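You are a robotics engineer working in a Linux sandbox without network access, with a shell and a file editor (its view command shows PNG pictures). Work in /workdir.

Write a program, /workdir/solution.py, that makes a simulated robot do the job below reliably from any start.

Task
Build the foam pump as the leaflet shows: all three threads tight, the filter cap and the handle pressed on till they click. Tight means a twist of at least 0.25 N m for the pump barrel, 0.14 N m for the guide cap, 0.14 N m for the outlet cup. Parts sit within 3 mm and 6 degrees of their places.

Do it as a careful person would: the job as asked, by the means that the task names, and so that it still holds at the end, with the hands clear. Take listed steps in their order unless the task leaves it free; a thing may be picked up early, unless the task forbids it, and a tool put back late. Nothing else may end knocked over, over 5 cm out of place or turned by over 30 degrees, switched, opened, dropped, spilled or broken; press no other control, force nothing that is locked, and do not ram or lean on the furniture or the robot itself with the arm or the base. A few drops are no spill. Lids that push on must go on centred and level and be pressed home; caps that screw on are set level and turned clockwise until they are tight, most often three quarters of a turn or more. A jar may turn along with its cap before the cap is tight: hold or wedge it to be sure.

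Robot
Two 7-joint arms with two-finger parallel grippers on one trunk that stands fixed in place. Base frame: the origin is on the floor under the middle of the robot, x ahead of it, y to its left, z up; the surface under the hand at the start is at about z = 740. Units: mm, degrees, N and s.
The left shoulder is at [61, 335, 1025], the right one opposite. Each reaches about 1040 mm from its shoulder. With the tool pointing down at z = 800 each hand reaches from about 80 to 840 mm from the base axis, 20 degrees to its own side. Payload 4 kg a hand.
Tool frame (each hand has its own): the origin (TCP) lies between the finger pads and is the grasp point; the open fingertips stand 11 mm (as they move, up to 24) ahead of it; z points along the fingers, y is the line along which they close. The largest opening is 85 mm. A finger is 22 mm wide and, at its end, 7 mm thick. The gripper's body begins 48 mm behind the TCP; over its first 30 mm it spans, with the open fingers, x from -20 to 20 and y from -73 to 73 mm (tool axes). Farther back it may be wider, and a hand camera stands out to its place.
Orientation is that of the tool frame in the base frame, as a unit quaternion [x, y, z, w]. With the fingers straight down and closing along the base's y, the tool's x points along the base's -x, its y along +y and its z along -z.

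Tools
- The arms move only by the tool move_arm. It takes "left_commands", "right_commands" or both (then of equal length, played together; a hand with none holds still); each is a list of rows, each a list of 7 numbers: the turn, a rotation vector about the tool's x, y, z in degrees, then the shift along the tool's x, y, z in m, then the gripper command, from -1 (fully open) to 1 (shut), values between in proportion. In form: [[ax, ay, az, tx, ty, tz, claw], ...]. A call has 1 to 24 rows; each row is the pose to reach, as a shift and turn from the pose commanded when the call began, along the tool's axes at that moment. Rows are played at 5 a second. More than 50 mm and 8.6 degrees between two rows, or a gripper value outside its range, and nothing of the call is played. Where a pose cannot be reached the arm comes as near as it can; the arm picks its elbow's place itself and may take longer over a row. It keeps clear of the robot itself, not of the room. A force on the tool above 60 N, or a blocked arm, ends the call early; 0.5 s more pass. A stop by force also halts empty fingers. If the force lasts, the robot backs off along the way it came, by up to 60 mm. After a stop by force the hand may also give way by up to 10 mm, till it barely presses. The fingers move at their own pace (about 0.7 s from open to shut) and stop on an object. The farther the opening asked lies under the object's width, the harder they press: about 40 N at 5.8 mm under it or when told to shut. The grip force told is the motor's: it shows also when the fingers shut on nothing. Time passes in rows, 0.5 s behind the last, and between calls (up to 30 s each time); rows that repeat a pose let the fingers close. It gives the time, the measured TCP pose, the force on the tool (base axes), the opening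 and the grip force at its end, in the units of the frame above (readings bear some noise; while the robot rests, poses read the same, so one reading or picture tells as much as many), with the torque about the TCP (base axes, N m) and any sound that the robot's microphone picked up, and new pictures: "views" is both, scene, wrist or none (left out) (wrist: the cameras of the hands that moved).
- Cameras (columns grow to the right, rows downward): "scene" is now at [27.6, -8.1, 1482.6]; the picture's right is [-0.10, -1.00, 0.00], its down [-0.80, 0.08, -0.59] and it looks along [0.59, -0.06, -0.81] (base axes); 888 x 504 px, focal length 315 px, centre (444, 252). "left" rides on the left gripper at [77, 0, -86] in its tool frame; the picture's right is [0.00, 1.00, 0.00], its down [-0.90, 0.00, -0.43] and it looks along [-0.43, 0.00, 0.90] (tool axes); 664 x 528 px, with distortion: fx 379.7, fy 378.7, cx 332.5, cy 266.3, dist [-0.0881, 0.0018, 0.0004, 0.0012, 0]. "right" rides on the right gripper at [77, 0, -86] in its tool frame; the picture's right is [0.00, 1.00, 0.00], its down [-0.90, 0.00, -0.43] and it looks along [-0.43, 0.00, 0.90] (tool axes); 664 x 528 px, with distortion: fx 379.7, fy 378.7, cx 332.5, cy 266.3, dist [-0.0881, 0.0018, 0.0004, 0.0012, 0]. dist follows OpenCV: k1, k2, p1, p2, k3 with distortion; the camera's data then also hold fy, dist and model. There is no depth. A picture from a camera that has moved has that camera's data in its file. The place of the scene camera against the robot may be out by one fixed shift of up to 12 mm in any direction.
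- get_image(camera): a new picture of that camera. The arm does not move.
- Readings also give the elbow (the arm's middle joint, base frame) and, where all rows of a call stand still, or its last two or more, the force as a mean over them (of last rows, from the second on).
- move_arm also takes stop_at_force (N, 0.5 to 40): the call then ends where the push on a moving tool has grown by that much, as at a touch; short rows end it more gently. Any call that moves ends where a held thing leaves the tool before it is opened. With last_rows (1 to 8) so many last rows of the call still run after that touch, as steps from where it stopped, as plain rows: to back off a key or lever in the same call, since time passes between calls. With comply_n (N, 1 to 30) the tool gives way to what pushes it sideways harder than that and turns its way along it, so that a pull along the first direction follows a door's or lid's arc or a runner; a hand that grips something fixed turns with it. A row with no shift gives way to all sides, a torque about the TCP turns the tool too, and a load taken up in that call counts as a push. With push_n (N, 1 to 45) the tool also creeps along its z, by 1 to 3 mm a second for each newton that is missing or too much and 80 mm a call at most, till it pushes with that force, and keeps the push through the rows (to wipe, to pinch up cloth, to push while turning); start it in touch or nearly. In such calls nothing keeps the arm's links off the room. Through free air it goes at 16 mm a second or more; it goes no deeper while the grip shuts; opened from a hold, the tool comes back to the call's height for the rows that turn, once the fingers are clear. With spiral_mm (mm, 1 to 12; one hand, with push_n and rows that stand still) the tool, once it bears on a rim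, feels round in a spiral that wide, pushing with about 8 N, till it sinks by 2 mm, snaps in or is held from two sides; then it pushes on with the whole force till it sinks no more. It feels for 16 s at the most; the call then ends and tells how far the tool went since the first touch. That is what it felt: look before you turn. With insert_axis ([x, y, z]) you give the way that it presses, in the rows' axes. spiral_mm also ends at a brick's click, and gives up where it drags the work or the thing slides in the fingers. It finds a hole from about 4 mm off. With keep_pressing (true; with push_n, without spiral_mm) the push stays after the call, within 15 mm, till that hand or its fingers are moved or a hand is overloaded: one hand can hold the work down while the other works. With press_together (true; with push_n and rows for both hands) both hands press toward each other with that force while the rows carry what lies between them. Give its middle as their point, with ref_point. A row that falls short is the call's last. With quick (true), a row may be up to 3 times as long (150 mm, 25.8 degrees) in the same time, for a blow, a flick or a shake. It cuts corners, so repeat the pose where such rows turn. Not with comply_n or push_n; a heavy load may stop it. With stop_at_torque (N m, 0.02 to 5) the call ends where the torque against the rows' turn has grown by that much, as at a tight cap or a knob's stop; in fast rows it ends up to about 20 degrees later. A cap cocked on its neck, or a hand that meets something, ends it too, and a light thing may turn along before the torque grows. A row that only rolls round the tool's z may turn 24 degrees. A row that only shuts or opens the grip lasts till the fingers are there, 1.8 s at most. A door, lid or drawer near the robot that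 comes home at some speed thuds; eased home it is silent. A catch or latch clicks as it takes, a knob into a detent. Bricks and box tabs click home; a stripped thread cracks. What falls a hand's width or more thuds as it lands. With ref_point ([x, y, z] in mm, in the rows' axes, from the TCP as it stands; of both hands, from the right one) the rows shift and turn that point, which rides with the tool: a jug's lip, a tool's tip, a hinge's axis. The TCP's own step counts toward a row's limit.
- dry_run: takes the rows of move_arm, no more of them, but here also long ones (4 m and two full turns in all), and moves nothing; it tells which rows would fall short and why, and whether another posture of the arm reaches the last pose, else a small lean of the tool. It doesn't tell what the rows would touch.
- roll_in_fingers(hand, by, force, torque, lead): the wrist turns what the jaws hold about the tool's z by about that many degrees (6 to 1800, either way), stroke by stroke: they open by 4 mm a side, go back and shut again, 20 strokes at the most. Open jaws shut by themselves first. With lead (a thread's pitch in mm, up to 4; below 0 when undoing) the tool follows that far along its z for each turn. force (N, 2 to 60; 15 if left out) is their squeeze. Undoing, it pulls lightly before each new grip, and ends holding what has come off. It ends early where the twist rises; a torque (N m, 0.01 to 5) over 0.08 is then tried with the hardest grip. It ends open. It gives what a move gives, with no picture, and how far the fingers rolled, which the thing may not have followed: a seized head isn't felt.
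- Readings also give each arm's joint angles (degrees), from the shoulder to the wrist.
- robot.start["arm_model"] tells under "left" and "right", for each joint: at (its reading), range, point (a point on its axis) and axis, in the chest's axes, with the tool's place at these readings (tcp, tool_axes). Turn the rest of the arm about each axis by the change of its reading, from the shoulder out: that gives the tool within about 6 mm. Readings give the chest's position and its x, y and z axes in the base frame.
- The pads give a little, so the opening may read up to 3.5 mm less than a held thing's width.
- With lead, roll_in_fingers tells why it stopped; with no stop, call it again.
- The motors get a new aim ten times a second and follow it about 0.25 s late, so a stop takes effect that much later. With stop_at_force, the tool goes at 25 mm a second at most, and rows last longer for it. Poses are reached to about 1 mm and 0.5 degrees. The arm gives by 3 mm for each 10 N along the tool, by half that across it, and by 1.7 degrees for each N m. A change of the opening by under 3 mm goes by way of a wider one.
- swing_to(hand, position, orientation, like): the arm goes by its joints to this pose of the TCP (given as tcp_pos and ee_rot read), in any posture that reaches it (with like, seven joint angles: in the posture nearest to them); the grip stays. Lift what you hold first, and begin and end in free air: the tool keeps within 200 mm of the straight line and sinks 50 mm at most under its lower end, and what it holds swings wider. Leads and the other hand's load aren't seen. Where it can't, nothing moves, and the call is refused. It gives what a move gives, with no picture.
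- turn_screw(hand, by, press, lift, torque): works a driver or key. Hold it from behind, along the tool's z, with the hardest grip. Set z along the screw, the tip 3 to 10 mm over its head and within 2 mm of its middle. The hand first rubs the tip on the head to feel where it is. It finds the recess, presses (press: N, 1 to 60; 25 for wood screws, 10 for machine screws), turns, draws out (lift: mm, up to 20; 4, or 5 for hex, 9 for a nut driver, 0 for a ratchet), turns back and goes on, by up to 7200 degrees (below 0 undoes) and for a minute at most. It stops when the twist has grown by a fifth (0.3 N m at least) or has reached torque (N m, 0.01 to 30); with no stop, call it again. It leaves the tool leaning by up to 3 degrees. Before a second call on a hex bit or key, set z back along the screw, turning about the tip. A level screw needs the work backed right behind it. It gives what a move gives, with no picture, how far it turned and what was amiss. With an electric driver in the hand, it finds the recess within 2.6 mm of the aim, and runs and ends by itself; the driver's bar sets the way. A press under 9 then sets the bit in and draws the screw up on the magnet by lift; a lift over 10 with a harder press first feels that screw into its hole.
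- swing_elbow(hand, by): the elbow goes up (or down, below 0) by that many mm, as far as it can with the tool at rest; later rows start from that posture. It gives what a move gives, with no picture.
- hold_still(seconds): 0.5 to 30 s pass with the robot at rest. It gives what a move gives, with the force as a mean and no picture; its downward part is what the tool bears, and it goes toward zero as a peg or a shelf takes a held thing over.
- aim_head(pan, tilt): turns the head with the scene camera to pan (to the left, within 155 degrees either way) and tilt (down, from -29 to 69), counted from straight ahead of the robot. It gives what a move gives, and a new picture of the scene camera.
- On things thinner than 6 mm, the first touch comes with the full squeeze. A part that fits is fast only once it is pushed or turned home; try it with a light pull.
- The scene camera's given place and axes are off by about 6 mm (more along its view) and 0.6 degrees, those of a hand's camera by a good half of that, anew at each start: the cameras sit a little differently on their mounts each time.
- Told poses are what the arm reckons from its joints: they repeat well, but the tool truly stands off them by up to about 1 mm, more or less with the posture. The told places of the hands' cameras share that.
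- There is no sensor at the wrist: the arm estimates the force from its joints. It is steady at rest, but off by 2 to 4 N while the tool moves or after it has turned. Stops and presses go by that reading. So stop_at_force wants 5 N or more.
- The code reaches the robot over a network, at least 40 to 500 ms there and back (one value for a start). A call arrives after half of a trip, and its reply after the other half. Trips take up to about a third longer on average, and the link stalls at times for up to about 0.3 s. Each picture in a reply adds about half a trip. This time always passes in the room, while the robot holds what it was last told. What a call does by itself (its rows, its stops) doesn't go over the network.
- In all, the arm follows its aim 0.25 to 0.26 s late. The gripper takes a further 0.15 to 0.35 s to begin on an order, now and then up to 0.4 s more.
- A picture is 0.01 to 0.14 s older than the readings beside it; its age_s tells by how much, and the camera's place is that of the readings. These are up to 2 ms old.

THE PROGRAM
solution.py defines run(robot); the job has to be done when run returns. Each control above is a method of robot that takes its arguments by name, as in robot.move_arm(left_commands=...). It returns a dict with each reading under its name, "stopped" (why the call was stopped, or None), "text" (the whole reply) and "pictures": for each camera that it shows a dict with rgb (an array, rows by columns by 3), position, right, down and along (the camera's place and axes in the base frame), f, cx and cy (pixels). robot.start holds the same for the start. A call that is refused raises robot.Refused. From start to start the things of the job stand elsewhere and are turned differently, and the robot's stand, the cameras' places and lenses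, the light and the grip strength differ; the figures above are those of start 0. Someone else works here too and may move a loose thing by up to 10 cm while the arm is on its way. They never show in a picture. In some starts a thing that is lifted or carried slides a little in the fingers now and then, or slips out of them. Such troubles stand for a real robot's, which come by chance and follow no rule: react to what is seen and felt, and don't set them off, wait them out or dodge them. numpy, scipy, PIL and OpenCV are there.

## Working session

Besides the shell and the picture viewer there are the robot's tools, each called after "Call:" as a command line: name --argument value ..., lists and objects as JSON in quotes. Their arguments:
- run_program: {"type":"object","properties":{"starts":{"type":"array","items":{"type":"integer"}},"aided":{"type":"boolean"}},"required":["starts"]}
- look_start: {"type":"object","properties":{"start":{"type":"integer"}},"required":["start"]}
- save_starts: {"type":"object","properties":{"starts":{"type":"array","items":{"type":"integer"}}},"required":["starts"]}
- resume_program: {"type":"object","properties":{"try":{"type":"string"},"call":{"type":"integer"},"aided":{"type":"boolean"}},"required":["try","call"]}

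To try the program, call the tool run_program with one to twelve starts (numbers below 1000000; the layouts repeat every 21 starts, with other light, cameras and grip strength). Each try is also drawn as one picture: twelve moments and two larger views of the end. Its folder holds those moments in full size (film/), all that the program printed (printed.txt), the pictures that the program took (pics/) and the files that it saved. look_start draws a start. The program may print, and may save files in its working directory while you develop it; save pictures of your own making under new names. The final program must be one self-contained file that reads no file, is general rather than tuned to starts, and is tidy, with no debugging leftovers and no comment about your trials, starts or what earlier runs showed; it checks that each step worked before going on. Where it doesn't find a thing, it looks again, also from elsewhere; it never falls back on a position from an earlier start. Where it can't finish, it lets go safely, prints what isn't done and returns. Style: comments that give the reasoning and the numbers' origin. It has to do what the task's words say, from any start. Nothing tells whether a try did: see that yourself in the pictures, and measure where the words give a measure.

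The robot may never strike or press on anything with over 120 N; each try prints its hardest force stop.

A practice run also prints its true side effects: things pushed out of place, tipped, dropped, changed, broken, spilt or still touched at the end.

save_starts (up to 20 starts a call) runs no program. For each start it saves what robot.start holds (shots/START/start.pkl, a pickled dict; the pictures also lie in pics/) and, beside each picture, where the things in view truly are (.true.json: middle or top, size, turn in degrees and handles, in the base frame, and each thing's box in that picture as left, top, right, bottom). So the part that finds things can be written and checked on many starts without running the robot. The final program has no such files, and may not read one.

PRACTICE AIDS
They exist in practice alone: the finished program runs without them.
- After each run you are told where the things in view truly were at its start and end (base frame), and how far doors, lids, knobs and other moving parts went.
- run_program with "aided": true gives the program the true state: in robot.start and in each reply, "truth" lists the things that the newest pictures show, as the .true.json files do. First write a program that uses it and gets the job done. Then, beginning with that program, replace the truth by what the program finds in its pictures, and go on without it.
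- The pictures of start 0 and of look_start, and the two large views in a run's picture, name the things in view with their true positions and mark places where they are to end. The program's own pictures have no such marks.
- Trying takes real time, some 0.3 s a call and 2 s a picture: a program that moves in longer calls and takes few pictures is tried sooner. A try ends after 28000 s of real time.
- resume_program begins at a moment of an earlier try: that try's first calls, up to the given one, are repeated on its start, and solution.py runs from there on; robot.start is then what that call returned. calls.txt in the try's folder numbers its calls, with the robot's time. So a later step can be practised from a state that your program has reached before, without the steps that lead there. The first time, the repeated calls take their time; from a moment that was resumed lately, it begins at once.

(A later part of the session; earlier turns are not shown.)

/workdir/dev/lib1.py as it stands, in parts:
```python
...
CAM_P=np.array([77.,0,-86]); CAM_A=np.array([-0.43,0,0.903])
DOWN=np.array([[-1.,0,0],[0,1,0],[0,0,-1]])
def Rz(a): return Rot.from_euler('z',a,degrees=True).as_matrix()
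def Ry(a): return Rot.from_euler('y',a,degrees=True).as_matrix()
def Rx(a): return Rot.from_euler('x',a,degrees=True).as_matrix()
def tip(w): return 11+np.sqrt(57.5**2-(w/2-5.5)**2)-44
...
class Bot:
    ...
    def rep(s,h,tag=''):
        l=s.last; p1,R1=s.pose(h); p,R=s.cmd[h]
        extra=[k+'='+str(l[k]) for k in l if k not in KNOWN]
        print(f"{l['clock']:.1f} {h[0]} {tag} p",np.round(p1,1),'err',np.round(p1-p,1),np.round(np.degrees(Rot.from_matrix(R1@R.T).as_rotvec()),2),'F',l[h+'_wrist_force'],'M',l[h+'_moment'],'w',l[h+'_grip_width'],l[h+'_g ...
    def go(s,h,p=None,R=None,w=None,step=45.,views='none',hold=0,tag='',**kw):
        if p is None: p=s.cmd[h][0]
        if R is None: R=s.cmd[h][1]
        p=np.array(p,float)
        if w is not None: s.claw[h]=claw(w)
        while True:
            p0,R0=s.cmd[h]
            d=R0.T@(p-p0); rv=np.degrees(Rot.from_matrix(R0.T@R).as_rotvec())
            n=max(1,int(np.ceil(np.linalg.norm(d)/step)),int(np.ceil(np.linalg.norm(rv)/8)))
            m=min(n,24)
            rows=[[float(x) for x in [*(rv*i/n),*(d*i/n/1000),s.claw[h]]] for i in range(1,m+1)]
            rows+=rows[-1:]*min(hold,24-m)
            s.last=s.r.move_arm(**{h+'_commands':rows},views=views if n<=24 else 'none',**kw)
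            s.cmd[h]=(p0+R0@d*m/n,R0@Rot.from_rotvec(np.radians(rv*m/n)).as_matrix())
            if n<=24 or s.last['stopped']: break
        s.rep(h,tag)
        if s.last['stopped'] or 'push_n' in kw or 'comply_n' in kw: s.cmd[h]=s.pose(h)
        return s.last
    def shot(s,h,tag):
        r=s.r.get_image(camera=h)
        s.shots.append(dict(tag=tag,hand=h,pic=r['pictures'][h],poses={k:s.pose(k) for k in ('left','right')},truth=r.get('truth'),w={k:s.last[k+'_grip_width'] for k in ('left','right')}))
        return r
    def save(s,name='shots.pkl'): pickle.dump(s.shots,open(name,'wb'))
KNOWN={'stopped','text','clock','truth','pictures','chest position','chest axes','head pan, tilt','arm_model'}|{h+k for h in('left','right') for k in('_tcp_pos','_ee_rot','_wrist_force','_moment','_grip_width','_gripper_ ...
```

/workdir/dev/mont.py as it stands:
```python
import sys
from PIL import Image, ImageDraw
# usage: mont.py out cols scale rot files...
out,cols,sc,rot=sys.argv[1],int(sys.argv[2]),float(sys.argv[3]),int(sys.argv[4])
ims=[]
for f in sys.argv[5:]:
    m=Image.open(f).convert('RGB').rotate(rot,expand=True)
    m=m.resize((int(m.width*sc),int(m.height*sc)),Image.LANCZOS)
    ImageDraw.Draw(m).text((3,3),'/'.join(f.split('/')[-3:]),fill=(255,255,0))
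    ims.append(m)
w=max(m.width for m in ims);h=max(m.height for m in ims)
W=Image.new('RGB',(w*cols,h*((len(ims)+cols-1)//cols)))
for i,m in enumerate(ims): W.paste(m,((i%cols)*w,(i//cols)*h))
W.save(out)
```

```bash
cd /workdir/runs/004_start0; cut -c1-220 printed.txt | head -75
```

```text
[{'name': 'marble', 'centre': [767.0, 69.0, 748.0], 'size': [16.0, 16.0, 16.0], 'yaw': 15.0, 'tilt': 0, 'foot_top_z': [740.0, 756.0]}, {'name': 'valve cage', 'centre': [381.0, 59.0, 750.0], 'size': [24.0, 24.0, 19.0], 'y
1.7 l  p [ 479.3  300.6 1050. ] err [-0.7  0.6  0. ] [-0.23  0.   -0.11] F [-1.2, 1.8, 0.6] M [-0.21, -0.19, 0.01] w 85.1 0.1 j7 169.6 
2.8 l  p [ 479.4  300.2 1050.1] err [-0.6  0.2  0.1] [0. 0. 0.] F [-0.5, 0.9, 0.0] M [-0.06, -0.07, -0.02] w 85.1 0.0 j7 169.3  left_mean force=[-0.45, 0.86, -0.16] right_mean force=[-0.71, -0.04, 0.37]
4.1 r  p [ 480.  -299.6 1050.8] err [0.  0.4 0.8] [ 0.11 -0.11  0.11] F [0.5, 1.1, -0.7] M [-0.14, 0.15, 0.04] w 85.1 0.1 j7 145.9 
6.8 r  p [ 479.7 -299.5 1049. ] err [-0.3  0.5 -1. ] [ -0.08  -0.08 -29.07] F [-0.1, 1.8, -0.8] M [-0.39, -0.39, -0.17] w 85.1 0.1 j7 175.6  right hand out of reach, approached as far as the arm can=row 9 (row 9: joint 6
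9.6 r  p [ 479.4 -299.6 1049.4] err [-0.6  0.4 -0.6] [  0.27  -0.17 -29.46] F [1.3, 1.0, -0.5] M [0.21, -0.19, -0.35] w 85.1 0.0 j7 175.3 
12.0 l  p [380.8  58.3 960.3] err [-0.2 -0.7  0.3] [ 0.11 -0.   -0.  ] F [0.2, 1.6, 0.4] M [-0.15, 0.0, -0.14] w 85.1 0.0 j7 127.4 
14.1 l  p [405.6  59.2 804.1] err [-0.4  0.2  0.1] [ 0.    0.   -0.11] F [0.4, -0.8, -0.9] M [0.21, 0.02, 0.01] w 85.1 0.1 j7 122.0  left_mean force=[1.01, -0.48, -1.31] right_mean force=[0.69, 1.26, -0.56]
16.3 l  p [405.9  58.7 778.9] err [-0.1 -0.3 -0.1] [ 0.    0.   -0.11] F [0.4, 0.2, 0.5] M [0.0, -0.09, -0.02] w 85.1 0.0 j7 120.5  left_mean force=[0.41, 0.6, 0.25] right_mean force=[0.64, 0.95, -0.71]
18.6 l  p [381.9  59.3 794.3] err [0.9 0.3 0.3] [ 0.    0.   -0.11] F [1.7, 1.1, -0.3] M [-0.15, 0.15, 0.01] w 46.5 0.0 j7 118.6 
20.7 l  p [380.8  59.2 773.1] err [-0.2  0.2 -0. ] [ 0.    0.   -0.11] F [0.3, 0.3, 2.8] M [-0.01, 0.08, 0.08] w 46.5 0.0 j7 117.1  left_mean force=[-0.12, -0.15, 2.26] right_mean force=[0.35, 0.92, -0.36]
22.6 l grip cage p [380.9  59.1 773.4] err [-0.1  0.1  0.3] [ 0.    0.   -0.11] F [-0.4, 0.2, 2.7] M [0.01, -0.01, 0.08] w 23.5 39.6 j7 117.1  left_mean force=[-0.35, 0.12, 2.9] right_mean force=[0.22, 0.9, -0.31]
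24.7 l lifted p [ 381.2   58.8 1020.1] err [ 0.2 -0.2  0.1] [-0.11  0.   -0.11] F [-2.1, -1.3, 0.2] M [0.23, -0.21, -0.04] w 23.5 40.3 j7 129.7 
28.8 l  p [ 467.   112.  1054.6] err [-13.   -8.   -5.4] [ 0.08 -0.24 12.66] F [1.6, 4.6, 0.9] M [-0.39, 0.43, -0.08] w 23.5 39.3 j7 175.1  left hand out of reach, approached as far as the arm can=row 11 (row 11: joint 6
31.8 r  p [ 650.     6.5 1068.7] err [170.  -44.2  -0.3] [  0.13  -0.03 -29.4 ] F [2.4, 1.2, -1.2] M [0.42, -0.19, -0.37] w 85.1 0.0 j7 169.2  left_mean force=[-0.62, 4.18, -0.3] right_mean force=[2.92, 1.21, -1.17]
34.3 r  p [ 552.4 -167.8 1049.5] err [ 72.4 -17.8  -0.5] [  0.13  -0.22 -29.7 ] F [2.6, 1.2, -0.4] M [0.26, -0.15, -0.19] w 85.1 0.1 j7 169.9 
36.6 l  p [ 465.9  112.2 1054.6] err [-14.1  -7.8  -5.4] [-0.24 -0.02 12.27] F [1.6, 5.2, 0.9] M [-0.12, 0.32, -0.29] w 23.5 40.6 j7 173.8 
39.0 r  p [ 651.2    9.3 1073.9] err [171.2 -44.3   0.2] [ -0.03  -0.05 -29.2 ] F [0.8, 1.2, -0.7] M [0.29, -0.36, -0.56] w 85.1 0.1 j7 168.6  left_mean force=[2.17, 4.63, 0.02] right_mean force=[0.95, 1.72, -0.78]
42.2 r  p [ 518.6 -230.1 1049.7] err [ 38.6 -10.1  -0.3] [  0.08  -0.08 -29.31] F [0.8, 1.9, -0.8] M [0.16, -0.21, -0.51] w 85.1 0.0 j7 173.8 
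44.2 l  p [ 465.8  111.7 1054.9] err [-14.2  -8.3  -5.1] [17.17  1.84 12.22] F [4.0, 3.6, -1.6] M [-0.18, 0.21, -0.68] w 23.2 39.9 j7 175.3  left hand out of reach, approached as far as the arm can=row 3 (row 3: joint 3,
46.9 r  p [ 648.9    4.5 1092.7] err [168.9 -43.1   0. ] [ 1.000e-02 -1.000e-02 -2.928e+01] F [0.8, 0.4, -0.7] M [0.27, -0.31, -0.37] w 85.1 0.1 j7 168.4  left_mean force=[4.14, 4.69, 0.36] right_mean force=[0.84, 0.12, 
49.9 r  p [ 518.1 -230.2 1049.5] err [ 38.1 -10.2  -0.5] [  0.2   -0.05 -29.21] F [0.4, 2.2, -0.2] M [0.2, -0.22, -0.52] w 85.1 0.0 j7 173.8 
53.0 l  p [ 464.2  111.1 1053.8] err [-15.8  -8.9  -6.2] [ 1.71 -0.24 12.91] F [-0.2, 2.8, 0.3] M [-0.33, 0.18, -0.06] w 23.2 39.4 j7 175.3  left hand out of reach, approached as far as the arm can=row 11 (row 11: joint 
56.3 l  p [ 380.8   31.2 1011.2] err [ -0.2 -27.8  -8.8] [ 1.95  0.11 12.74] F [-3.5, -1.8, 1.6] M [0.26, -0.49, 0.05] w 23.2 40.0 j7 85.4 
58.4 l  p [380.   38.1 772.7] err [ -1.  -20.9  -6.4] [ 1.72  0.11 12.51] F [-1.3, -1.4, 6.5] M [0.1, -0.21, -0.01] w 23.5 40.0 j7 69.8 
59.8 l  p [379.9  39.1 772.6] err [ -1.1 -19.9   1.5] [ 1.84  0.23 12.63] F [0.5, -0.1, 1.3] M [0.0, 0.07, 0.02] w 23.5 40.1 j7 70.1 stopped in row 3 (left hand): the force on the tool changed by as much as was asked; th
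61.7 l  p [380.1  39.2 772.6] err [0.2 0.1 0. ] [0. 0. 0.] F [1.7, 0.8, 0.0] M [-0.1, 0.17, 0.02] w 46.5 0.1 j7 70.1  left_mean force=[1.85, 0.59, 0.36] right_mean force=[0.87, 0.87, -1.34]
63.8 l  p [ 380.    59.5 1000.3] err [-1.   0.5  0.3] [-0.1  -0.13 -0.  ] F [1.1, -0.8, -0.6] M [0.2, 0.04, -0.05] w 46.5 0.0 j7 86.7 
66.9 l  p [529.  313.1 961.6] err [-1.  -0.9  1.6] [ 0.15 -0.33  0.36] F [1.2, -0.7, 0.9] M [0.21, 0.06, -0.03] w 85.1 0.1 j7 121.5 
69.8 l  p [554.4 314.1 809. ] err [-0.6  0.1  1. ] [ 0.15 -0.33  0.36] F [2.1, -0.1, 0.7] M [-0.05, 0.09, 0.18] w 85.1 0.0 j7 116.0  left_mean force=[0.89, -0.28, 0.0] right_mean force=[1.27, 0.28, -1.13]
71.8 l  p [554.1 314.4 783.8] err [-0.9  0.4  0.8] [ 0.15 -0.33  0.36] F [0.1, 1.4, 1.8] M [-0.07, -0.06, -0.1] w 85.1 0.0 j7 114.9  left_mean force=[0.87, 0.82, 0.59] right_mean force=[1.46, 0.11, -0.94]
74.2 l  p [529.5 314.5 799. ] err [-0.5  0.5  1. ] [-0.21 -0.25  0.25] F [0.5, -0.9, -0.3] M [0.28, -0.18, 0.09] w 84.8 1.6 j7 113.0 
76.4 l  p [529.4 314.1 777.5] err [-0.6  0.1  0.8] [-0.21 -0.25  0.25] F [-0.4, 0.4, -0.6] M [-0.08, 0.1, -0.05] w 79.2 0.1 j7 111.6  left_mean force=[-0.35, 0.62, -0.44] right_mean force=[1.06, 0.55, -1.19]
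78.5 l grip seal p [529.6 314.2 777.7] err [-0.4  0.2  1. ] [-0.21 -0.25  0.25] F [0.0, -0.1, -0.7] M [-0.03, 0.16, -0.08] w 56.8 39.8 j7 111.6  left_mean force=[-0.08, 0.01, -0.65] right_mean force=[0.9, 0.44, -1.05]
80.7 l lifted p [ 528.5  314.2 1021.5] err [-1.5  0.2  1.5] [-0.09 -0.24  0.25] F [0.4, -1.6, 1.0] M [0.07, 0.11, -0.03] w 56.8 39.8 j7 125.1 
84.4 l  p [ 486.2  153.3 1052.7] err [ 6.2 33.3 -7.3] [-0.16 -0.16 18.14] F [0.8, 4.8, -0.2] M [-0.83, 0.37, -0.13] w 56.8 39.9 j7 175.0  left hand out of reach, approached as far as the arm can=row 11 (row 11: joint 6, 
87.1 r  p [ 650.     7.  1072.1] err [170.  -43.7  -0.6] [ -0.03  -0.05 -29.2 ] F [0.1, 0.2, -1.2] M [0.37, -0.27, -0.49] w 85.1 0.1 j7 168.4  left_mean force=[2.03, 4.83, -0.14] right_mean force=[0.47, 0.7, -1.34]
89.7 r  p [ 552.  -167.7 1048.6] err [ 72.  -17.7  -1.4] [  0.2   -0.1  -29.43] F [1.8, 0.7, 1.1] M [-0.04, -0.02, -0.29] w 85.1 0.1 j7 170.1 
92.0 l  p [ 486.6  152.8 1053.3] err [ 6.6 32.8 -6.7] [-0.33 -0.3  17.58] F [5.7, 6.1, -0.9] M [-0.74, 0.63, -0.89] w 56.8 39.8 j7 174.4 
94.2 r  p [ 657.1   20.  1081.1] err [177.1 -45.4  -0.8] [ -0.03  -0.05 -29.2 ] F [1.2, 1.9, -0.1] M [0.12, -0.23, -0.43] w 85.1 0.0 j7 168.8  left_mean force=[6.14, 6.02, -0.59] right_mean force=[1.65, 2.18, -0.31]
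97.2 r  p [ 517.6 -229.1 1049. ] err [37.6 -9.1 -1. ] [  0.2   -0.1  -29.43] F [2.6, 2.3, 0.9] M [0.06, 0.05, -0.18] w 85.1 0.0 j7 173.6 
99.1 l  p [ 486.3  153.1 1053.2] err [ 6.3 33.1 -6.8] [18.6   2.66 17.68] F [7.1, 4.9, -0.7] M [-0.3, 0.5, -1.08] w 56.8 40.0 j7 175.3  left hand out of reach, approached as far as the arm can=row 3 (row 3: joint 3, 7 at
101.9 r  p [ 655.2   17.4 1092.1] err [175.2 -44.6  -0.6] [ 1.000e-02 -1.000e-02 -2.928e+01] F [0.1, 0.3, 0.0] M [0.11, -0.29, -0.49] w 85.1 0.2 j7 168.5  left_mean force=[7.06, 4.67, -0.45] right_mean force=[0.49, 0.86,
104.9 r  p [ 518.1 -229.6 1049.4] err [38.1 -9.6 -0.6] [  0.27  -0.12 -29.24] F [2.6, 2.2, -1.0] M [0.44, -0.11, -0.26] w 85.1 0.1 j7 173.7 
107.8 l  p [ 485.   153.  1052.3] err [ 5.  33.  -7.7] [ 0.98 -0.33 17.98] F [2.2, 4.0, 0.1] M [-0.6, 0.46, -0.01] w 56.8 39.5 j7 175.2  left hand out of reach, approached as far as the arm can=row 10 (row 10: joint 6, 7
111.3 l  p [ 473.7  353.5 1015.8] err [-56.3  39.5  -4.2] [ 0.62 -0.4  17.96] F [-0.3, -1.0, -0.6] M [0.21, -0.01, 0.06] w 56.8 39.8 j7 106.9 
113.5 l  p [473.2 357.1 778.5] err [-56.8  43.1  -4.2] [ 0.73 -0.39 17.82] F [1.1, 0.0, 0.8] M [-0.01, 0.28, -0.11] w 56.8 39.8 j7 91.6 
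115.9 l  p [473.7 357.5 772.5] err [-56.3  43.5  -2.2] [ 0.73 -0.39 17.96] F [-0.9, 1.5, 1.8] M [-0.17, -0.08, -0.02] w 56.8 40.2 j7 91.4 stopped in row 5 (left hand): the force on the tool changed by as much as was aske
117.6 l  p [473.7 357.5 772.5] err [0. 0. 0.] [-0.    0.   -0.14] F [-0.5, 1.4, 1.1] M [-0.21, -0.09, -0.01] w 79.5 0.2 j7 91.4  left_mean force=[-0.36, 1.38, 0.98] right_mean force=[0.46, 0.72, -1.16]
119.9 l  p [530.  313.4 999.8] err [ 0.  -0.6 -0.2] [-0.    0.   -0.14] F [0.1, 0.1, -0.9] M [-0.06, -0.12, 0.02] w 79.5 0.0 j7 105.9 
122.1 l  p [717.3 301.4 958.6] err [ 0.3 -0.6 -1.4] [0.34 0.23 0.11] F [-0.2, 2.2, 0.1] M [-0.35, -0.01, -0.11] w 85.1 0.2 j7 157.8 
123.8 l  p [742.2 301.7 908.5] err [ 0.2 -0.3 -1.5] [ 0.34 -0.    0.11] F [-0.3, 1.7, 0.5] M [-0.26, 0.04, -0.22] w 85.1 0.0 j7 160.6  left_mean force=[-0.44, 1.47, 0.0] right_mean force=[1.55, 0.27, -1.55]
125.9 l  p [742.7 301.7 883.8] err [ 0.7 -0.3 -1.2] [ 0.34 -0.    0.11] F [-0.9, 1.8, -0.1] M [-0.38, -0.22, 0.05] w 85.1 0.0 j7 158.9  left_mean force=[-0.85, 2.02, -0.28] right_mean force=[1.69, 0.5, -1.49]
128.2 l  p [717.4 301.7 898.6] err [ 0.4 -0.3 -1.4] [-0.    0.11  0.23] F [-0.2, 0.9, -0.6] M [-0.07, 0.06, -0.07] w 33.9 0.1 j7 153.1 
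130.9 l  p [717.2 301.5 863.3] err [ 0.2 -0.5 -1.2] [-0.    0.11  0.23] F [0.0, -0.4, -0.8] M [0.18, -0.19, 0.05] w 33.9 0.1 j7 151.4  left_mean force=[0.34, -0.08, -0.26] right_mean force=[1.41, 0.54, -1.45]
132.6 l grip piston p [717.2 301.4 863.5] err [ 0.2 -0.6 -1. ] [-0.    0.11  0.23] F [-0.1, -0.1, -0.1] M [0.12, -0.19, 0.09] w 12.0 39.8 j7 151.4  left_mean force=[-0.18, 0.0, -0.21] right_mean force=[1.59, 0.61, -1.45]
134.5 l lifted p [ 717.4  300.9 1019.1] err [ 0.4 -1.1 -0.9] [-0.    0.23  0.23] F [0.5, 1.5, 1.6] M [-0.31, -0.04, 0.12] w 12.0 39.8 j7 166.6 
137.7 l  p [ 576.9  193.8 1041.7] err [ 96.9  73.8 -18.3] [-0.08 -0.08 37.18] F [0.4, 1.9, 0.7] M [-0.26, 0.11, -0.03] w 12.0 39.5 j7 175.3  left hand out of reach, approached as far as the arm can=row 8 (row 8: joint 6,
140.4 r  p [ 650.2    7.  1030.5] err [170.2 -43.7  -0.2] [ 1.000e-02 -1.000e-02 -2.928e+01] F [0.5, 1.6, -2.2] M [0.38, -0.4, -0.48] w 85.1 0.0 j7 168.1  left_mean force=[1.48, 3.31, 0.25] right_mean force=[0.8, 1.83, -
143.0 r  p [ 551.3 -168.  1049.8] err [ 71.3 -18.   -0.2] [  0.2   -0.1  -29.43] F [1.9, 2.0, 0.1] M [0.36, 0.05, -0.47] w 85.1 0.3 j7 170.0 
145.3 l  p [ 577.4  194.7 1042.8] err [ 97.4  74.7 -17.2] [-4.000e-02  2.000e-02  3.737e+01] F [3.8, 3.8, -0.1] M [-0.22, 0.41, -0.67] w 12.0 40.1 j7 163.4 
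147.2 r  p [ 614.9  -56.  1021.3] err [134.9 -34.7   0. ] [ 1.000e-02 -1.000e-02 -2.928e+01] F [1.4, 0.7, -0.8] M [0.28, -0.17, -0.38] w 85.1 0.1 j7 167.9  left_mean force=[4.74, 3.3, -0.1] right_mean force=[1.69, 0.56, 
149.7 r  p [ 517.1 -229.9 1049.3] err [37.1 -9.9 -0.7] [  0.13  -0.03 -29.4 ] F [0.9, 1.4, -1.7] M [0.55, -0.3, -0.35] w 85.1 0.2 j7 174.2 
151.6 l  p [ 577.3  194.7 1041.9] err [ 97.3  74.7 -18.1] [-0.   -0.   37.45] F [5.5, 5.0, -2.7] M [-0.23, -0.09, -0.9] w 12.0 40.0 j7 171.5 
154.0 r  p [ 603.7  -75.1 1092.2] err [123.7 -31.3  -0.5] [ 1.000e-02 -1.000e-02 -2.928e+01] F [1.1, 1.2, -2.2] M [0.37, -0.39, -0.46] w 85.1 0.0 j7 166.4  left_mean force=[6.39, 5.05, -1.22] right_mean force=[1.74, 1.35
156.5 r  p [ 517.2 -229.7 1049.6] err [37.2 -9.7 -0.4] [ 1.500e-01 -1.000e-02 -2.926e+01] F [1.4, 0.8, -1.7] M [0.44, -0.24, -0.27] w 85.1 0.1 j7 174.2 
159.9 l  p [ 577.2  194.8 1042.6] err [ 97.2  74.8 -17.4] [-0.16  0.   37.18] F [0.8, 4.7, -1.1] M [-0.6, 0.18, -0.15] w 12.0 40.2 j7 175.5 
163.2 l  p [ 654.7  482.5 1001.3] err [-62.3 180.5 -18.7] [-0.   -0.23 37.56] F [-1.2, -0.4, -0.5] M [-0.02, -0.48, 0.0] w 12.0 39.5 j7 130.7 
164.9 l  p [656.1 483.1 861.5] err [-60.9 181.1  -9. ] [ 0.12 -0.47 37.56] F [-3.6, -2.6, 14.6] M [0.5, -0.38, 0.14] w 12.0 39.5 j7 122.6 
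166.6 l  p [656.1 483.3 861.6] err [-60.9 181.3  -0.9] [ 0.12 -0.23 37.56] F [-0.1, 0.2, 2.1] M [0.08, 0.09, -0.07] w 12.0 40.0 j7 122.9 stopped in row 4 (left hand): the force on the tool changed by as much as was asked
168.1 l  p [655.6 482.4 860.9] err [-0.5 -0.9 -0.7] [0. 0. 0.] F [1.3, -0.1, -0.2] M [0.03, 0.29, -0.19] w 33.6 0.1 j7 122.7  left_mean force=[0.69, -0.01, 0.36] right_mean force=[1.79, 0.33, -1.2]
170.2 l  p [716.1 301.7 999.7] err [-0.9 -0.3 -0.3] [-0.    0.36  0.  ] F [0.4, 4.1, 0.5] M [-0.75, 0.23, -0.11] w 33.6 0.1 j7 125.3 
171.9 l  p [745.1 333.3 985.2] err [-55.9 -55.7  25.2] [-0.12 -0.23 23.77] F [0.8, 1.9, -0.9] M [-0.43, 0.27, -0.1] w 85.1 0.1 j7 154.8  left hand out of reach, approached as far as the arm can=row 2 (row 2: joint 4 at i
173.7 l  p [768.2 343.  914.6] err [-57.8 -46.   24.6] [-0.12 -0.23 23.77] F [0.4, 1.8, -0.2] M [-0.47, 0.25, -0.12] w 85.1 0.2 j7 155.1  left_mean force=[1.7, 2.59, -0.73] right_mean force=[1.97, 0.81, -2.17]
175.9 l  p [767.6 342.9 890.2] err [-58.4 -46.1  25.2] [-0.12 -0.23 23.77] F [0.4, 1.6, 0.7] M [-0.23, 0.22, 0.02] w 85.1 0.1 j7 148.4  left_mean force=[0.58, 1.87, 0.42] right_mean force=[1.53, 0.16, -2.04]
```

```bash
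cd /workdir/runs/004_start0; ls; grep -o "j7 .*" printed.txt | cut -d' ' -f3- | sed 's/left_mean force=.*\] right_mean force=\[[^]]*\]//; s/stops so far.*//' | sed 's/[0-9]\+/N/g' | sort | uniq -c | sort -rn | cut -c1-400 | head -30; grep -h -o '{"name": "leaflet[^}]*}' /workdir/shots/*/pics/*.true.json; ls /workdir
cd /workdir; python3 - <<'EOF'
import pickle,numpy as np
from scipy.spatial.transform import Rotation as Rot
for s in range(21):
    d=pickle.load(open(f'shots/{s}/start.pkl','rb'))
    o=[]
    for h in('left','right'):
        p=d['pictures'][h];R=Rot.from_quat(d[h+'_ee_rot']).as_matrix()
        o.append((np.round(R.T@(p['position']-d[h+'_tcp_pos']),1),np.round(R.T@p['along'],3),p['f'],p['cx'],p['cy'],p['dist'][0],p['rgb'].shape[:2]))
    print(s,*o[0],*o[1][2:],d['pictures']['scene']['f'])
EOF
cd dev; python3 mont.py /tmp/m.png 4 0.55 0 $(for i in 0 7 8 9 10 11 12 13 14 15 16 17 18 19 20 4; do echo ../shots/$i/pics/000_scene.png; done)
```

```text
calls.txt
film
film.png
pics
printed.txt
shots.pkl
solution.py
    118  
     48   
     36 
     10  right hand out of reach, approached as far as the arm can=row N (row N: joint N at its end (N is at the shoulder); short by N.N mm and N.N degrees) 
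      8  left hand out of reach, approached as far as the arm can=row N (row N: joint N, N at its end (N is at the shoulder); short by N.N mm and N.N degrees)
      3 stopped in row N (left hand): the force on the tool changed by as much as was asked; the commanded pose now lies on the row's line, as far along as the tool got stopped in row N (left hand)=the force on the tool changed by as much as was asked; the commanded pose now lies on the row's line, as far along as the tool got
      2  left hand out of reach, approached as far as the arm can=row N (row N: joint N at its end (N is at the shoulder); short by N.N mm and N.N degrees)
      1 stopped in row N (right hand): the force on the tool passed its limit at N N (the readings are from after the stop) (hand on the other arm); the commanded pose is now the measured one  
      1 stopped in row N (right hand): the arm was blocked (hand on the other arm); the commanded pose is now the measured one left hand out of reach, approached as far as the arm can=row N (row N: the arm would meet the other arm; short by N.N mm and N.N degrees) 
      1 stopped in row N (right hand): the arm was blocked (hand on the other arm); the commanded pose is now the measured one  
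      1  right hand out of reach, approached as far as the arm can=row N (row N: joint N, N at its end (N is at the shoulder); short by N.N mm and N.N degrees) 
      1  right hand out of reach, approached as far as the arm can=row N (row N: joint N, N at its end (N is at the shoulder); short by N.N mm and N.N degrees)
{"name": "leaflet", "centre": [922.0, -1.0, 873.0], "size": [420.0, 193.0, 265.0], "yaw": -87.0, "tilt": 0, "foot_top_z": [740.0, 1005.0], "box": [-27, 398, 236, 564]}
{"name": "leaflet", "centre": [922.0, -1.0, 873.0], "size": [420.0, 193.0, 265.0], "yaw": -87.0, "tilt": 0, "foot_top_z": [740.0, 1005.0], "box": [244, 398, 626, 564]}
{"name": "leaflet", "centre": [922.0, -1.0, 873.0], "size": [420.0, 193.0, 265.0], "yaw": -87.0, "tilt": 0, "foot_top_z": [740.0, 1005.0], "box": [354, 96, 486, 200]}
{"name": "leaflet", "centre": [893.0, 100.0, 873.0], "size": [420.0, 193.0, 265.0], "yaw": -90.0, "tilt": 0, "foot_top_z": [740.0, 1005.0], "box": [42, 416, 398, 565]}
{"name": "leaflet", "centre": [893.0, 100.0, 873.0], "size": [420.0, 193.0, 265.0], "yaw": -90.0, "tilt": 0, "foot_top_z": [740.0, 1005.0], "box": [335, 392, 691, 566]}
{"name": "leaflet", "centre": [893.0, 100.0, 873.0], "size": [420.0, 193.0, 265.0], "yaw": -90.0, "tilt": 0, "foot_top_z": [740.0, 1005.0], "box": [433, 40, 608, 183]}
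{"name": "leaflet", "centre": [914.0, 62.0, 873.0], "size": [420.0, 193.0, 265.0], "yaw": -92.0, "tilt": 0, "foot_top_z": [740.0, 1005.0], "box": [127, 412, 450, 564]}
{"name": "leaflet", "centre": [914.0, 62.0, 873.0], "size": [420.0, 193.0, 265.0], "yaw": -92.0, "tilt": 0, "foot_top_z": [740.0, 1005.0], "box": [424, 404, 694, 564]}
{"name": "leaflet", "centre": [914.0, 62.0, 873.0], "size": [420.0, 193.0, 265.0], "yaw": -92.0, "tilt": 0, "foot_top_z": [740.0, 1005.0], "box": [291, 32, 468, 176]}
dev
pics
runs
shots
solution.py
start0
0 [ 76.8  -0.5 -86.5] [-0.431  0.001  0.902] 379.7 332.5 266.3 -0.0881 (528, 664) 379.7 332.5 266.3 -0.0881 (528, 664) 315.4
1 [ 77.1   0.2 -86.6] [-0.429 -0.     0.903] 379.7 332.5 266.3 -0.0881 (528, 664) 379.7 332.5 266.3 -0.0881 (528, 664) 376.9
2 [ 76.4   0.1 -86.8] [-0.431 -0.001  0.902] 379.7 332.5 266.3 -0.0881 (528, 664) 379.7 332.5 266.3 -0.0881 (528, 664) 363.5
3 [ 76.8  -0.2 -86.7] [-0.431  0.     0.902] 379.7 332.5 266.3 -0.0881 (528, 664) 379.7 332.5 266.3 -0.0881 (528, 664) 396.5
4 [ 76.4  -0.1 -86.7] [-0.43   0.002  0.903] 379.7 332.5 266.3 -0.0881 (528, 664) 379.7 332.5 266.3 -0.0881 (528, 664) 309.5
5 [ 76.8  -0.4 -86.8] [-0.43  -0.     0.903] 379.7 332.5 266.3 -0.0881 (528, 664) 379.7 332.5 266.3 -0.0881 (528, 664) 312.0
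6 [ 76.6  -0.3 -86.9] [-0.428 -0.001  0.904] 379.7 332.5 266.3 -0.0881 (528, 664) 379.7 332.5 266.3 -0.0881 (528, 664) 414.7
7 [ 76.4  -0.2 -87. ] [-0.43   0.001  0.903] 379.7 332.5 266.3 -0.0881 (528, 664) 379.7 332.5 266.3 -0.0881 (528, 664) 396.4
8 [ 76.7  -0.4 -86.5] [-0.43   0.     0.903] 379.7 332.5 266.3 -0.0881 (528, 664) 379.7 332.5 266.3 -0.0881 (528, 664) 399.8
9 [ 76.9   0.5 -86.4] [-0.43  -0.001  0.903] 379.7 332.5 266.3 -0.0881 (528, 664) 379.7 332.5 266.3 -0.0881 (528, 664) 335.4
10 [ 76.9   0.3 -86.8] [-0.43  -0.     0.903] 379.7 332.5 266.3 -0.0881 (528, 664) 379.7 332.5 266.3 -0.0881 (528, 664) 303.4
11 [ 77.2   0.1 -86.8] [-0.43  -0.001  0.903] 379.7 332.5 266.3 -0.0881 (528, 664) 379.7 332.5 266.3 -0.0881 (528, 664) 320.0
12 [ 76.5   0.4 -87. ] [-0.43  -0.001  0.903] 379.7 332.5 266.3 -0.0881 (528, 664) 379.7 332.5 266.3 -0.0881 (528, 664) 370.6
13 [ 76.5  -0.3 -86.8] [-0.431  0.001  0.903] 379.7 332.5 266.3 -0.0881 (528, 664) 379.7 332.5 266.3 -0.0881 (528, 664) 311.5
14 [ 76.9   0.5 -86.9] [-0.431 -0.001  0.902] 379.7 332.5 266.3 -0.0881 (528, 664) 379.7 332.5 266.3 -0.0881 (528, 664) 381.1
15 [ 76.3   0.5 -86.1] [-0.431  0.     0.902] 379.7 332.5 266.3 -0.0881 (528, 664) 379.7 332.5 266.3 -0.0881 (528, 664) 370.6
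16 [ 77.3  -0.2 -86.8] [-0.431  0.     0.902] 379.7 332.5 266.3 -0.0881 (528, 664) 379.7 332.5 266.3 -0.0881 (528, 664) 348.7
17 [ 77.1   0.  -86.8] [-0.432 -0.002  0.902] 379.7 332.5 266.3 -0.0881 (528, 664) 379.7 332.5 266.3 -0.0881 (528, 664) 354.0
18 [ 77.4   0.1 -87. ] [-0.432 -0.001  0.902] 379.7 332.5 266.3 -0.0881 (528, 664) 379.7 332.5 266.3 -0.0881 (528, 664) 410.7
19 [ 76.7  -0.2 -86.8] [-0.429 -0.001  0.903] 379.7 332.5 266.3 -0.0881 (528, 664) 379.7 332.5 266.3 -0.0881 (528, 664) 337.8
20 [ 76.9   0.3 -86.8] [-0.429 -0.     0.903] 379.7 332.5 266.3 -0.0881 (528, 664) 379.7 332.5 266.3 -0.0881 (528, 664) 313.3
```

View /tmp/m.png

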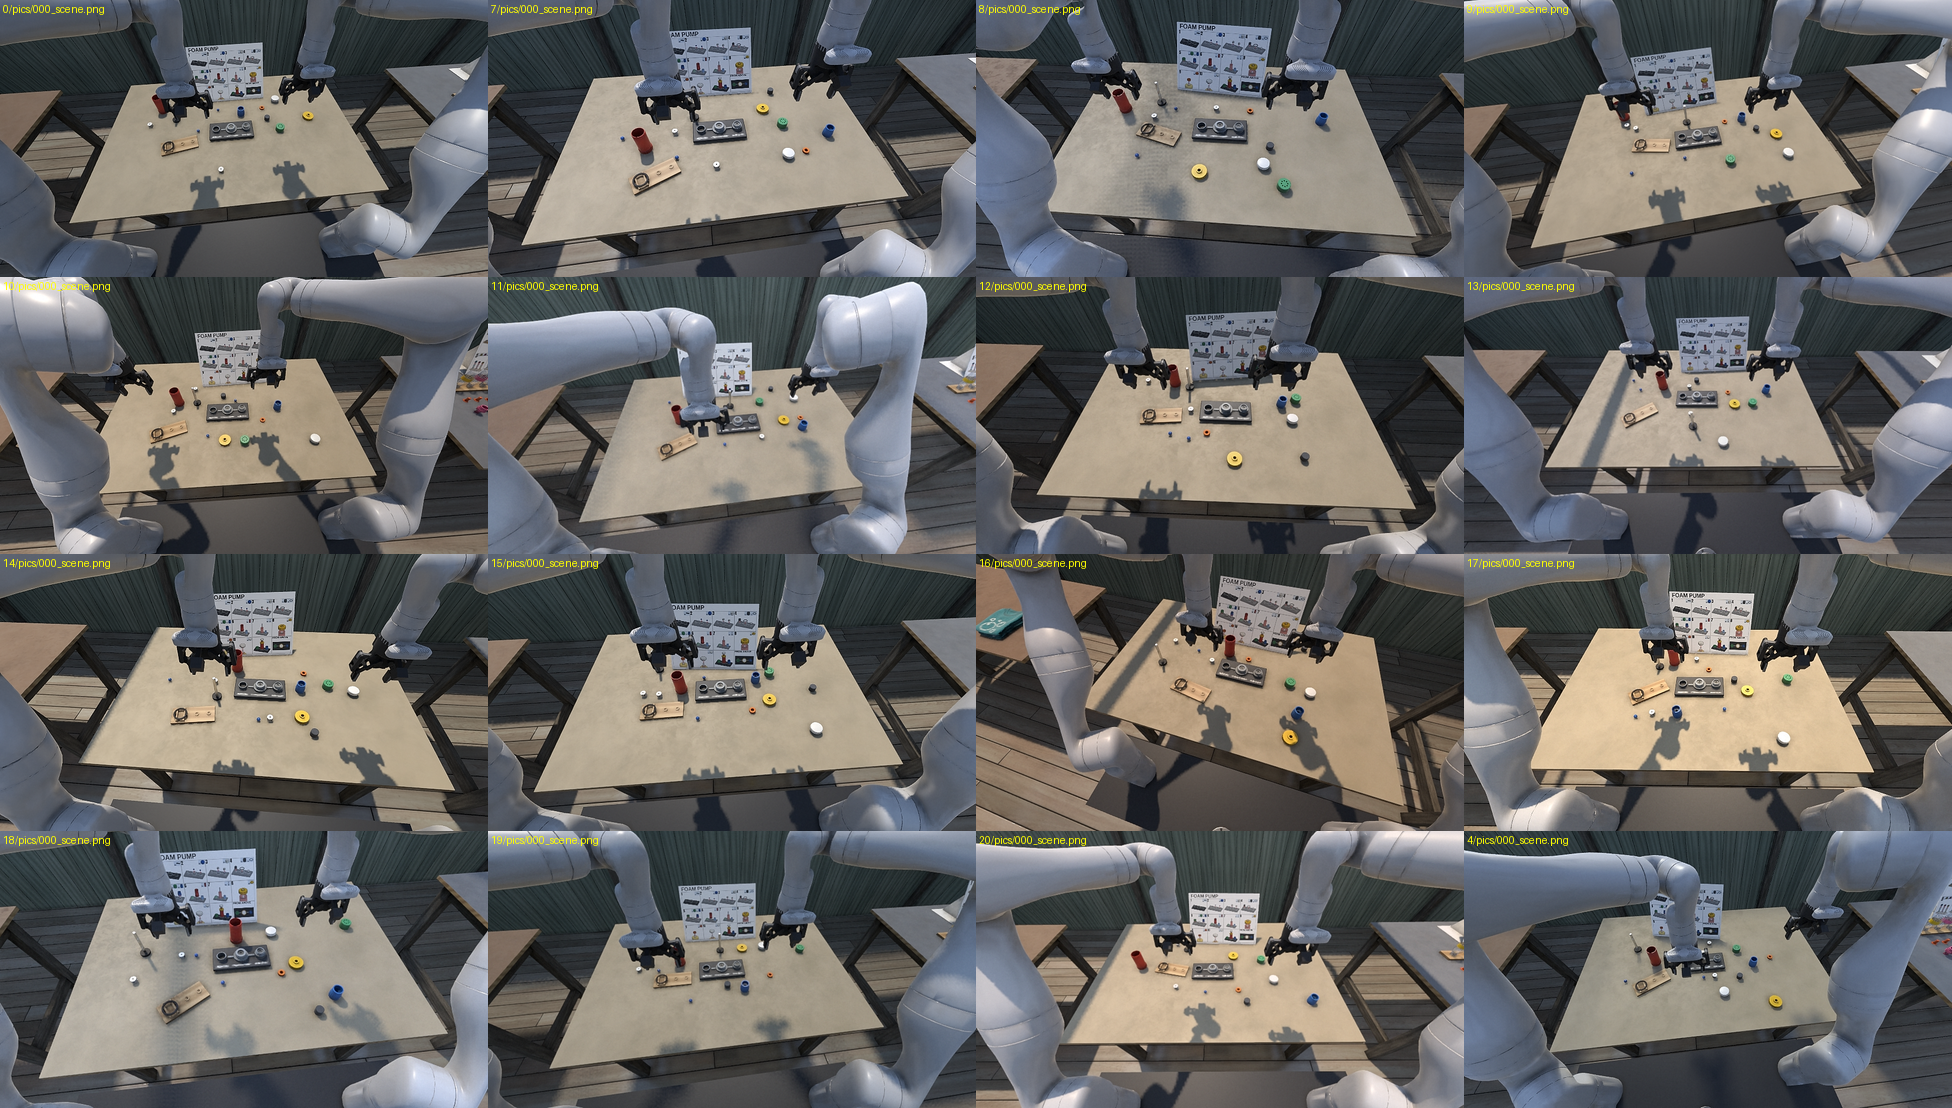

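```bash
cd /workdir/dev && python3 - <<'EOF'
import pickle,numpy as np
S=pickle.load(open('../runs/004_start0/shots.pkl','rb'))
for s in S[:24]:
    p,R=s['poses'][s['hand']];c=s['pic']
    print(s['tag'],s['hand'],np.round(R.T@(c['position']-p),2),np.round(R.T@c['along'],4),np.round(R.T@c['right'],4))
EOF
python3 - <<'EOF'
import re
s=open('/workdir/dev/lib1.py').read()
s=s.replace("""            if n<=24 or s.last['stopped']: break
""","""            short=any('out of reach' in k for k in s.last)
            if n<=24 or s.last['stopped'] or short: break
""").replace("if s.last['stopped'] or 'push_n'","if short or s.last['stopped'] or 'push_n'")
s=s.replace("""extra=[k+'='+str(l[k]) for k in l if k not in KNOWN]""","""extra=[k+'='+str(l[k]) for k in l if k not in KNOWN and 'mean force' not in k and not k.startswith('stop')]""")
s=s.replace("    def shot(","""    def swing(s,h,p,R,like=None):
        kw={} if like is None else {'like':like}
        s.last=s.r.swing_to(hand=h,position=[float(x) for x in p],orientation=[float(x) for x in Rot.from_matrix(R).as_quat()],**kw)
        s.cmd[h]=(np.array(p,float),R); s.rep(h,'swing'); print(s.last[h+'_joint angles'])
    def shot(""")
open('/workdir/dev/lib1.py','w').write(s)
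EOF
cat > e3.py <<'EOF'
def run(robot):
    b=Bot(robot)
    P={'cage':('left',414,13,759,24,10),'seal':('left',565,249,763,57,6),'piston':('left',546,391,865,12,25),'barrel':('left',715,69,845,50,25),
       'buffer':('right',611,-237,751,24,8),'filter':('right',408,-167,766,28,12),'guide':('right',487,3,762,56,14),'handle':('right',705,-172,767,40,10),'cup':('right',589,-476,787,38,15),'fcap':('right',726,-48,770,42,15)}
    try:
        b.go('right',[400,-450,1050],DOWN)
        b.go('left',[480,100,1000],DOWN)
        for yaw in (0,45,90,135,180):
            R=Rz(yaw)@DOWN
            b.go('left',np.array([605,-50,900])+R[:,0]*-5,R,hold=2); b.shot('left',f'base_hi{yaw}')
            b.go('left',np.array([605,-50,830])+R[:,0]*-25,R,hold=2); b.shot('left',f'base_lo{yaw}')
            b.go('left',[605,-50,900])
        b.go('left',[500,0,950],Rz(90)@DOWN); b.go('left',R=DOWN)
        b.go('left',[450,300,1000],DOWN)
        cur=None
        for name,(h,x,y,top,d,dep) in P.items():
            o='right' if h=='left' else 'left'; sg=1 if h=='left' else -1
            if cur!=h:
                if cur:
                    b.go(o,[430,-sg*450,1050],DOWN); b.go(h,[430,sg*450,1100]); b.go(h,R=DOWN)
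                Ro=Rz(25.4*sg)@Rx(90*sg)@DOWN
                C=np.array([420,-sg*330,1050.])
                b.go(o,C-Ro@CAM_P+[0,-sg*0,0],Ro,w=85); cur=h
            if name in('barrel','fcap'):
                Rt=Rz(-20*sg)@Ry(-15)@DOWN if name=='barrel' else Rz(15)@Ry(-12)@DOWN
                R=Rt
            else: R=DOWN if name!='seal' else Rz(5)@DOWN
            b.go(h,[x-40,y,940],R,w=85)
            b.go(h,np.array([x,y,top])-R[:,2]*45-R[:,0]*20,hold=2); b.shot(h,name+'_a')
            b.go(h,np.array([x,y,top])-R[:,2]*25-R[:,0]*10,hold=2); b.shot(h,name+'_b')
            g=np.array([x,y,top-dep])-R[:,2]*tip(d)
            b.go(h,g+[0,0,35],w=min(85,d+22))
            b.go(h,g,step=15,hold=2,stop_at_force=10)
            b.go(h,w=0,tag='grip '+name)
            b.go(h,g+[-30,0,130],tag='lifted'); b.shot(h,name+'_held')
            Rs=Rz(90*sg)@DOWN if name not in('barrel','fcap') else Rz(90*sg)@Ry(-15 if name=='barrel' else -12)@DOWN
            L=tip(d)-dep+(top-740 if name!='seal' else 5)
            drop=tip(d)-dep+(top-740)/2 if name!='seal' else 20
            b.go(h,[420,sg*50,1050+drop],Rs)
            b.go(h,C+[0,sg*235,drop],Rs,hold=2); b.shot(o,name+'_side')
            b.go(h,[420,sg*50,1050+drop],Rs)
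            for ang in (60,):
                Rt=Rx(-ang*sg)@DOWN
                b.go(h,[420,sg*80,1100],Rt)
                b.go(h,C+[0,sg*165,0]-Rt[:,2]*L,hold=2); b.shot(o,name+f'_under{ang}')
                b.go(h,[420,sg*80,1100])
            b.go(h,[450,sg*150,1050],R)
            b.go(h,g+[-30,0,130],R)
            b.go(h,g+[0,0,8])
            b.go(h,g-[0,0,2],step=2,stop_at_force=6)
            b.go(h,w=min(85,d+22)); b.go(h,g+[-20,0,120])
    finally:
        b.save()
EOF
cat lib1.py e3.py > ../solution.py
```

```text
cage_a left [ 76.6   -0.25 -86.7 ] [-0.4309  0.001   0.9024] [ 7.e-04  1.e+00 -7.e-04]
cage_b left [ 7.67e+01 -5.00e-02 -8.69e+01] [-0.4308  0.001   0.9024] [ 8.e-04  1.e+00 -7.e-04]
cage_held left [ 76.6   -0.53 -86.3 ] [-0.431   0.0028  0.9024] [ 0.0011  1.     -0.0025]
cage_side right [ 76.52  -0.33 -85.27] [-0.4306 -0.0013  0.9026] [9.0e-04 1.0e+00 1.9e-03]
cage_under55 right [ 77.2   -0.28 -84.88] [-4.314e-01 -4.000e-04  9.021e-01] [-1.1000e-03  1.0001e+00 -1.0000e-04]
cage_under90 right [ 77.29  -0.76 -85.44] [-0.4311  0.001   0.9024] [ 7.e-04  1.e+00 -8.e-04]
seal_a left [ 77.03  -0.1  -86.38] [-4.313e-01  6.000e-04  9.023e-01] [-0.0014  0.9999 -0.0012]
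seal_b left [ 76.7   -0.47 -86.78] [-4.314e-01  9.000e-04  9.022e-01] [-0.0012  1.     -0.0015]
seal_held left [ 76.28  -0.36 -86.09] [-4.309e-01  7.000e-04  9.024e-01] [ 7.0000e-04  1.0001e+00 -4.0000e-04]
seal_side right [ 77.34  -0.11 -85.17] [-4.313e-01 -9.000e-04  9.022e-01] [-1.3e-03  1.0e+00  3.0e-04]
seal_under55 right [ 7.749e+01 -7.000e-02 -8.525e+01] [-0.4316 -0.001   0.902 ] [-1.3e-03  1.0e+00  5.0e-04]
seal_under90 right [ 76.75  -0.29 -85.23] [-4.310e-01  4.000e-04  9.023e-01] [ 4.e-04  1.e+00 -2.e-04]
piston_a left [ 76.5   -0.43 -86.8 ] [-4.302e-01  3.000e-04  9.027e-01] [-0.e+00  1.e+00 -4.e-04]
piston_b left [ 76.7   -0.13 -86.8 ] [-4.300e-01 -1.000e-04  9.029e-01] [-4.e-04  1.e+00  0.e+00]
piston_held left [ 76.55  -0.19 -86.39] [-4.319e-01  8.000e-04  9.019e-01] [-0.0014  1.     -0.0015]
piston_side right [ 77.1   -0.52 -85.05] [-4.311e-01  7.000e-04  9.022e-01] [ 4.000e-04  9.999e-01 -6.000e-04]
piston_under55 right [ 77.24  -0.12 -85.1 ] [-4.310e-01  8.000e-04  9.023e-01] [ 1.e-04  1.e+00 -9.e-04]
piston_under90 right [ 77.23  -0.45 -85.54] [-4.309e-01  8.000e-04  9.024e-01] [ 2.e-04  1.e+00 -8.e-04]
barrel_a left [ 77.06  -0.49 -86.67] [-0.4301  0.0022  0.9027] [ 5.0e-04  1.0e+00 -2.1e-03]
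barrel_b left [ 76.78  -0.61 -86.57] [-0.4299  0.0021  0.9029] [ 5.0e-04  1.0e+00 -2.2e-03]
barrel_held left [ 76.54  -0.39 -86.32] [-0.4302  0.001   0.9028] [0.0023 1.     0.    ]
barrel_side right [ 76.53  -0.15 -84.37] [-0.4287 -0.0103  0.9035] [-0.0047  1.      0.0092]
barrel_under55 right [ 77.32  -0.79 -85.19] [-4.314e-01  9.000e-04  9.021e-01] [ 1.3e-03  1.0e+00 -5.0e-04]
barrel_under90 right [ 77.61  -0.82 -85.25] [-0.4332  0.0013  0.9012] [-5.0e-04  1.0e+00 -1.6e-03]
```

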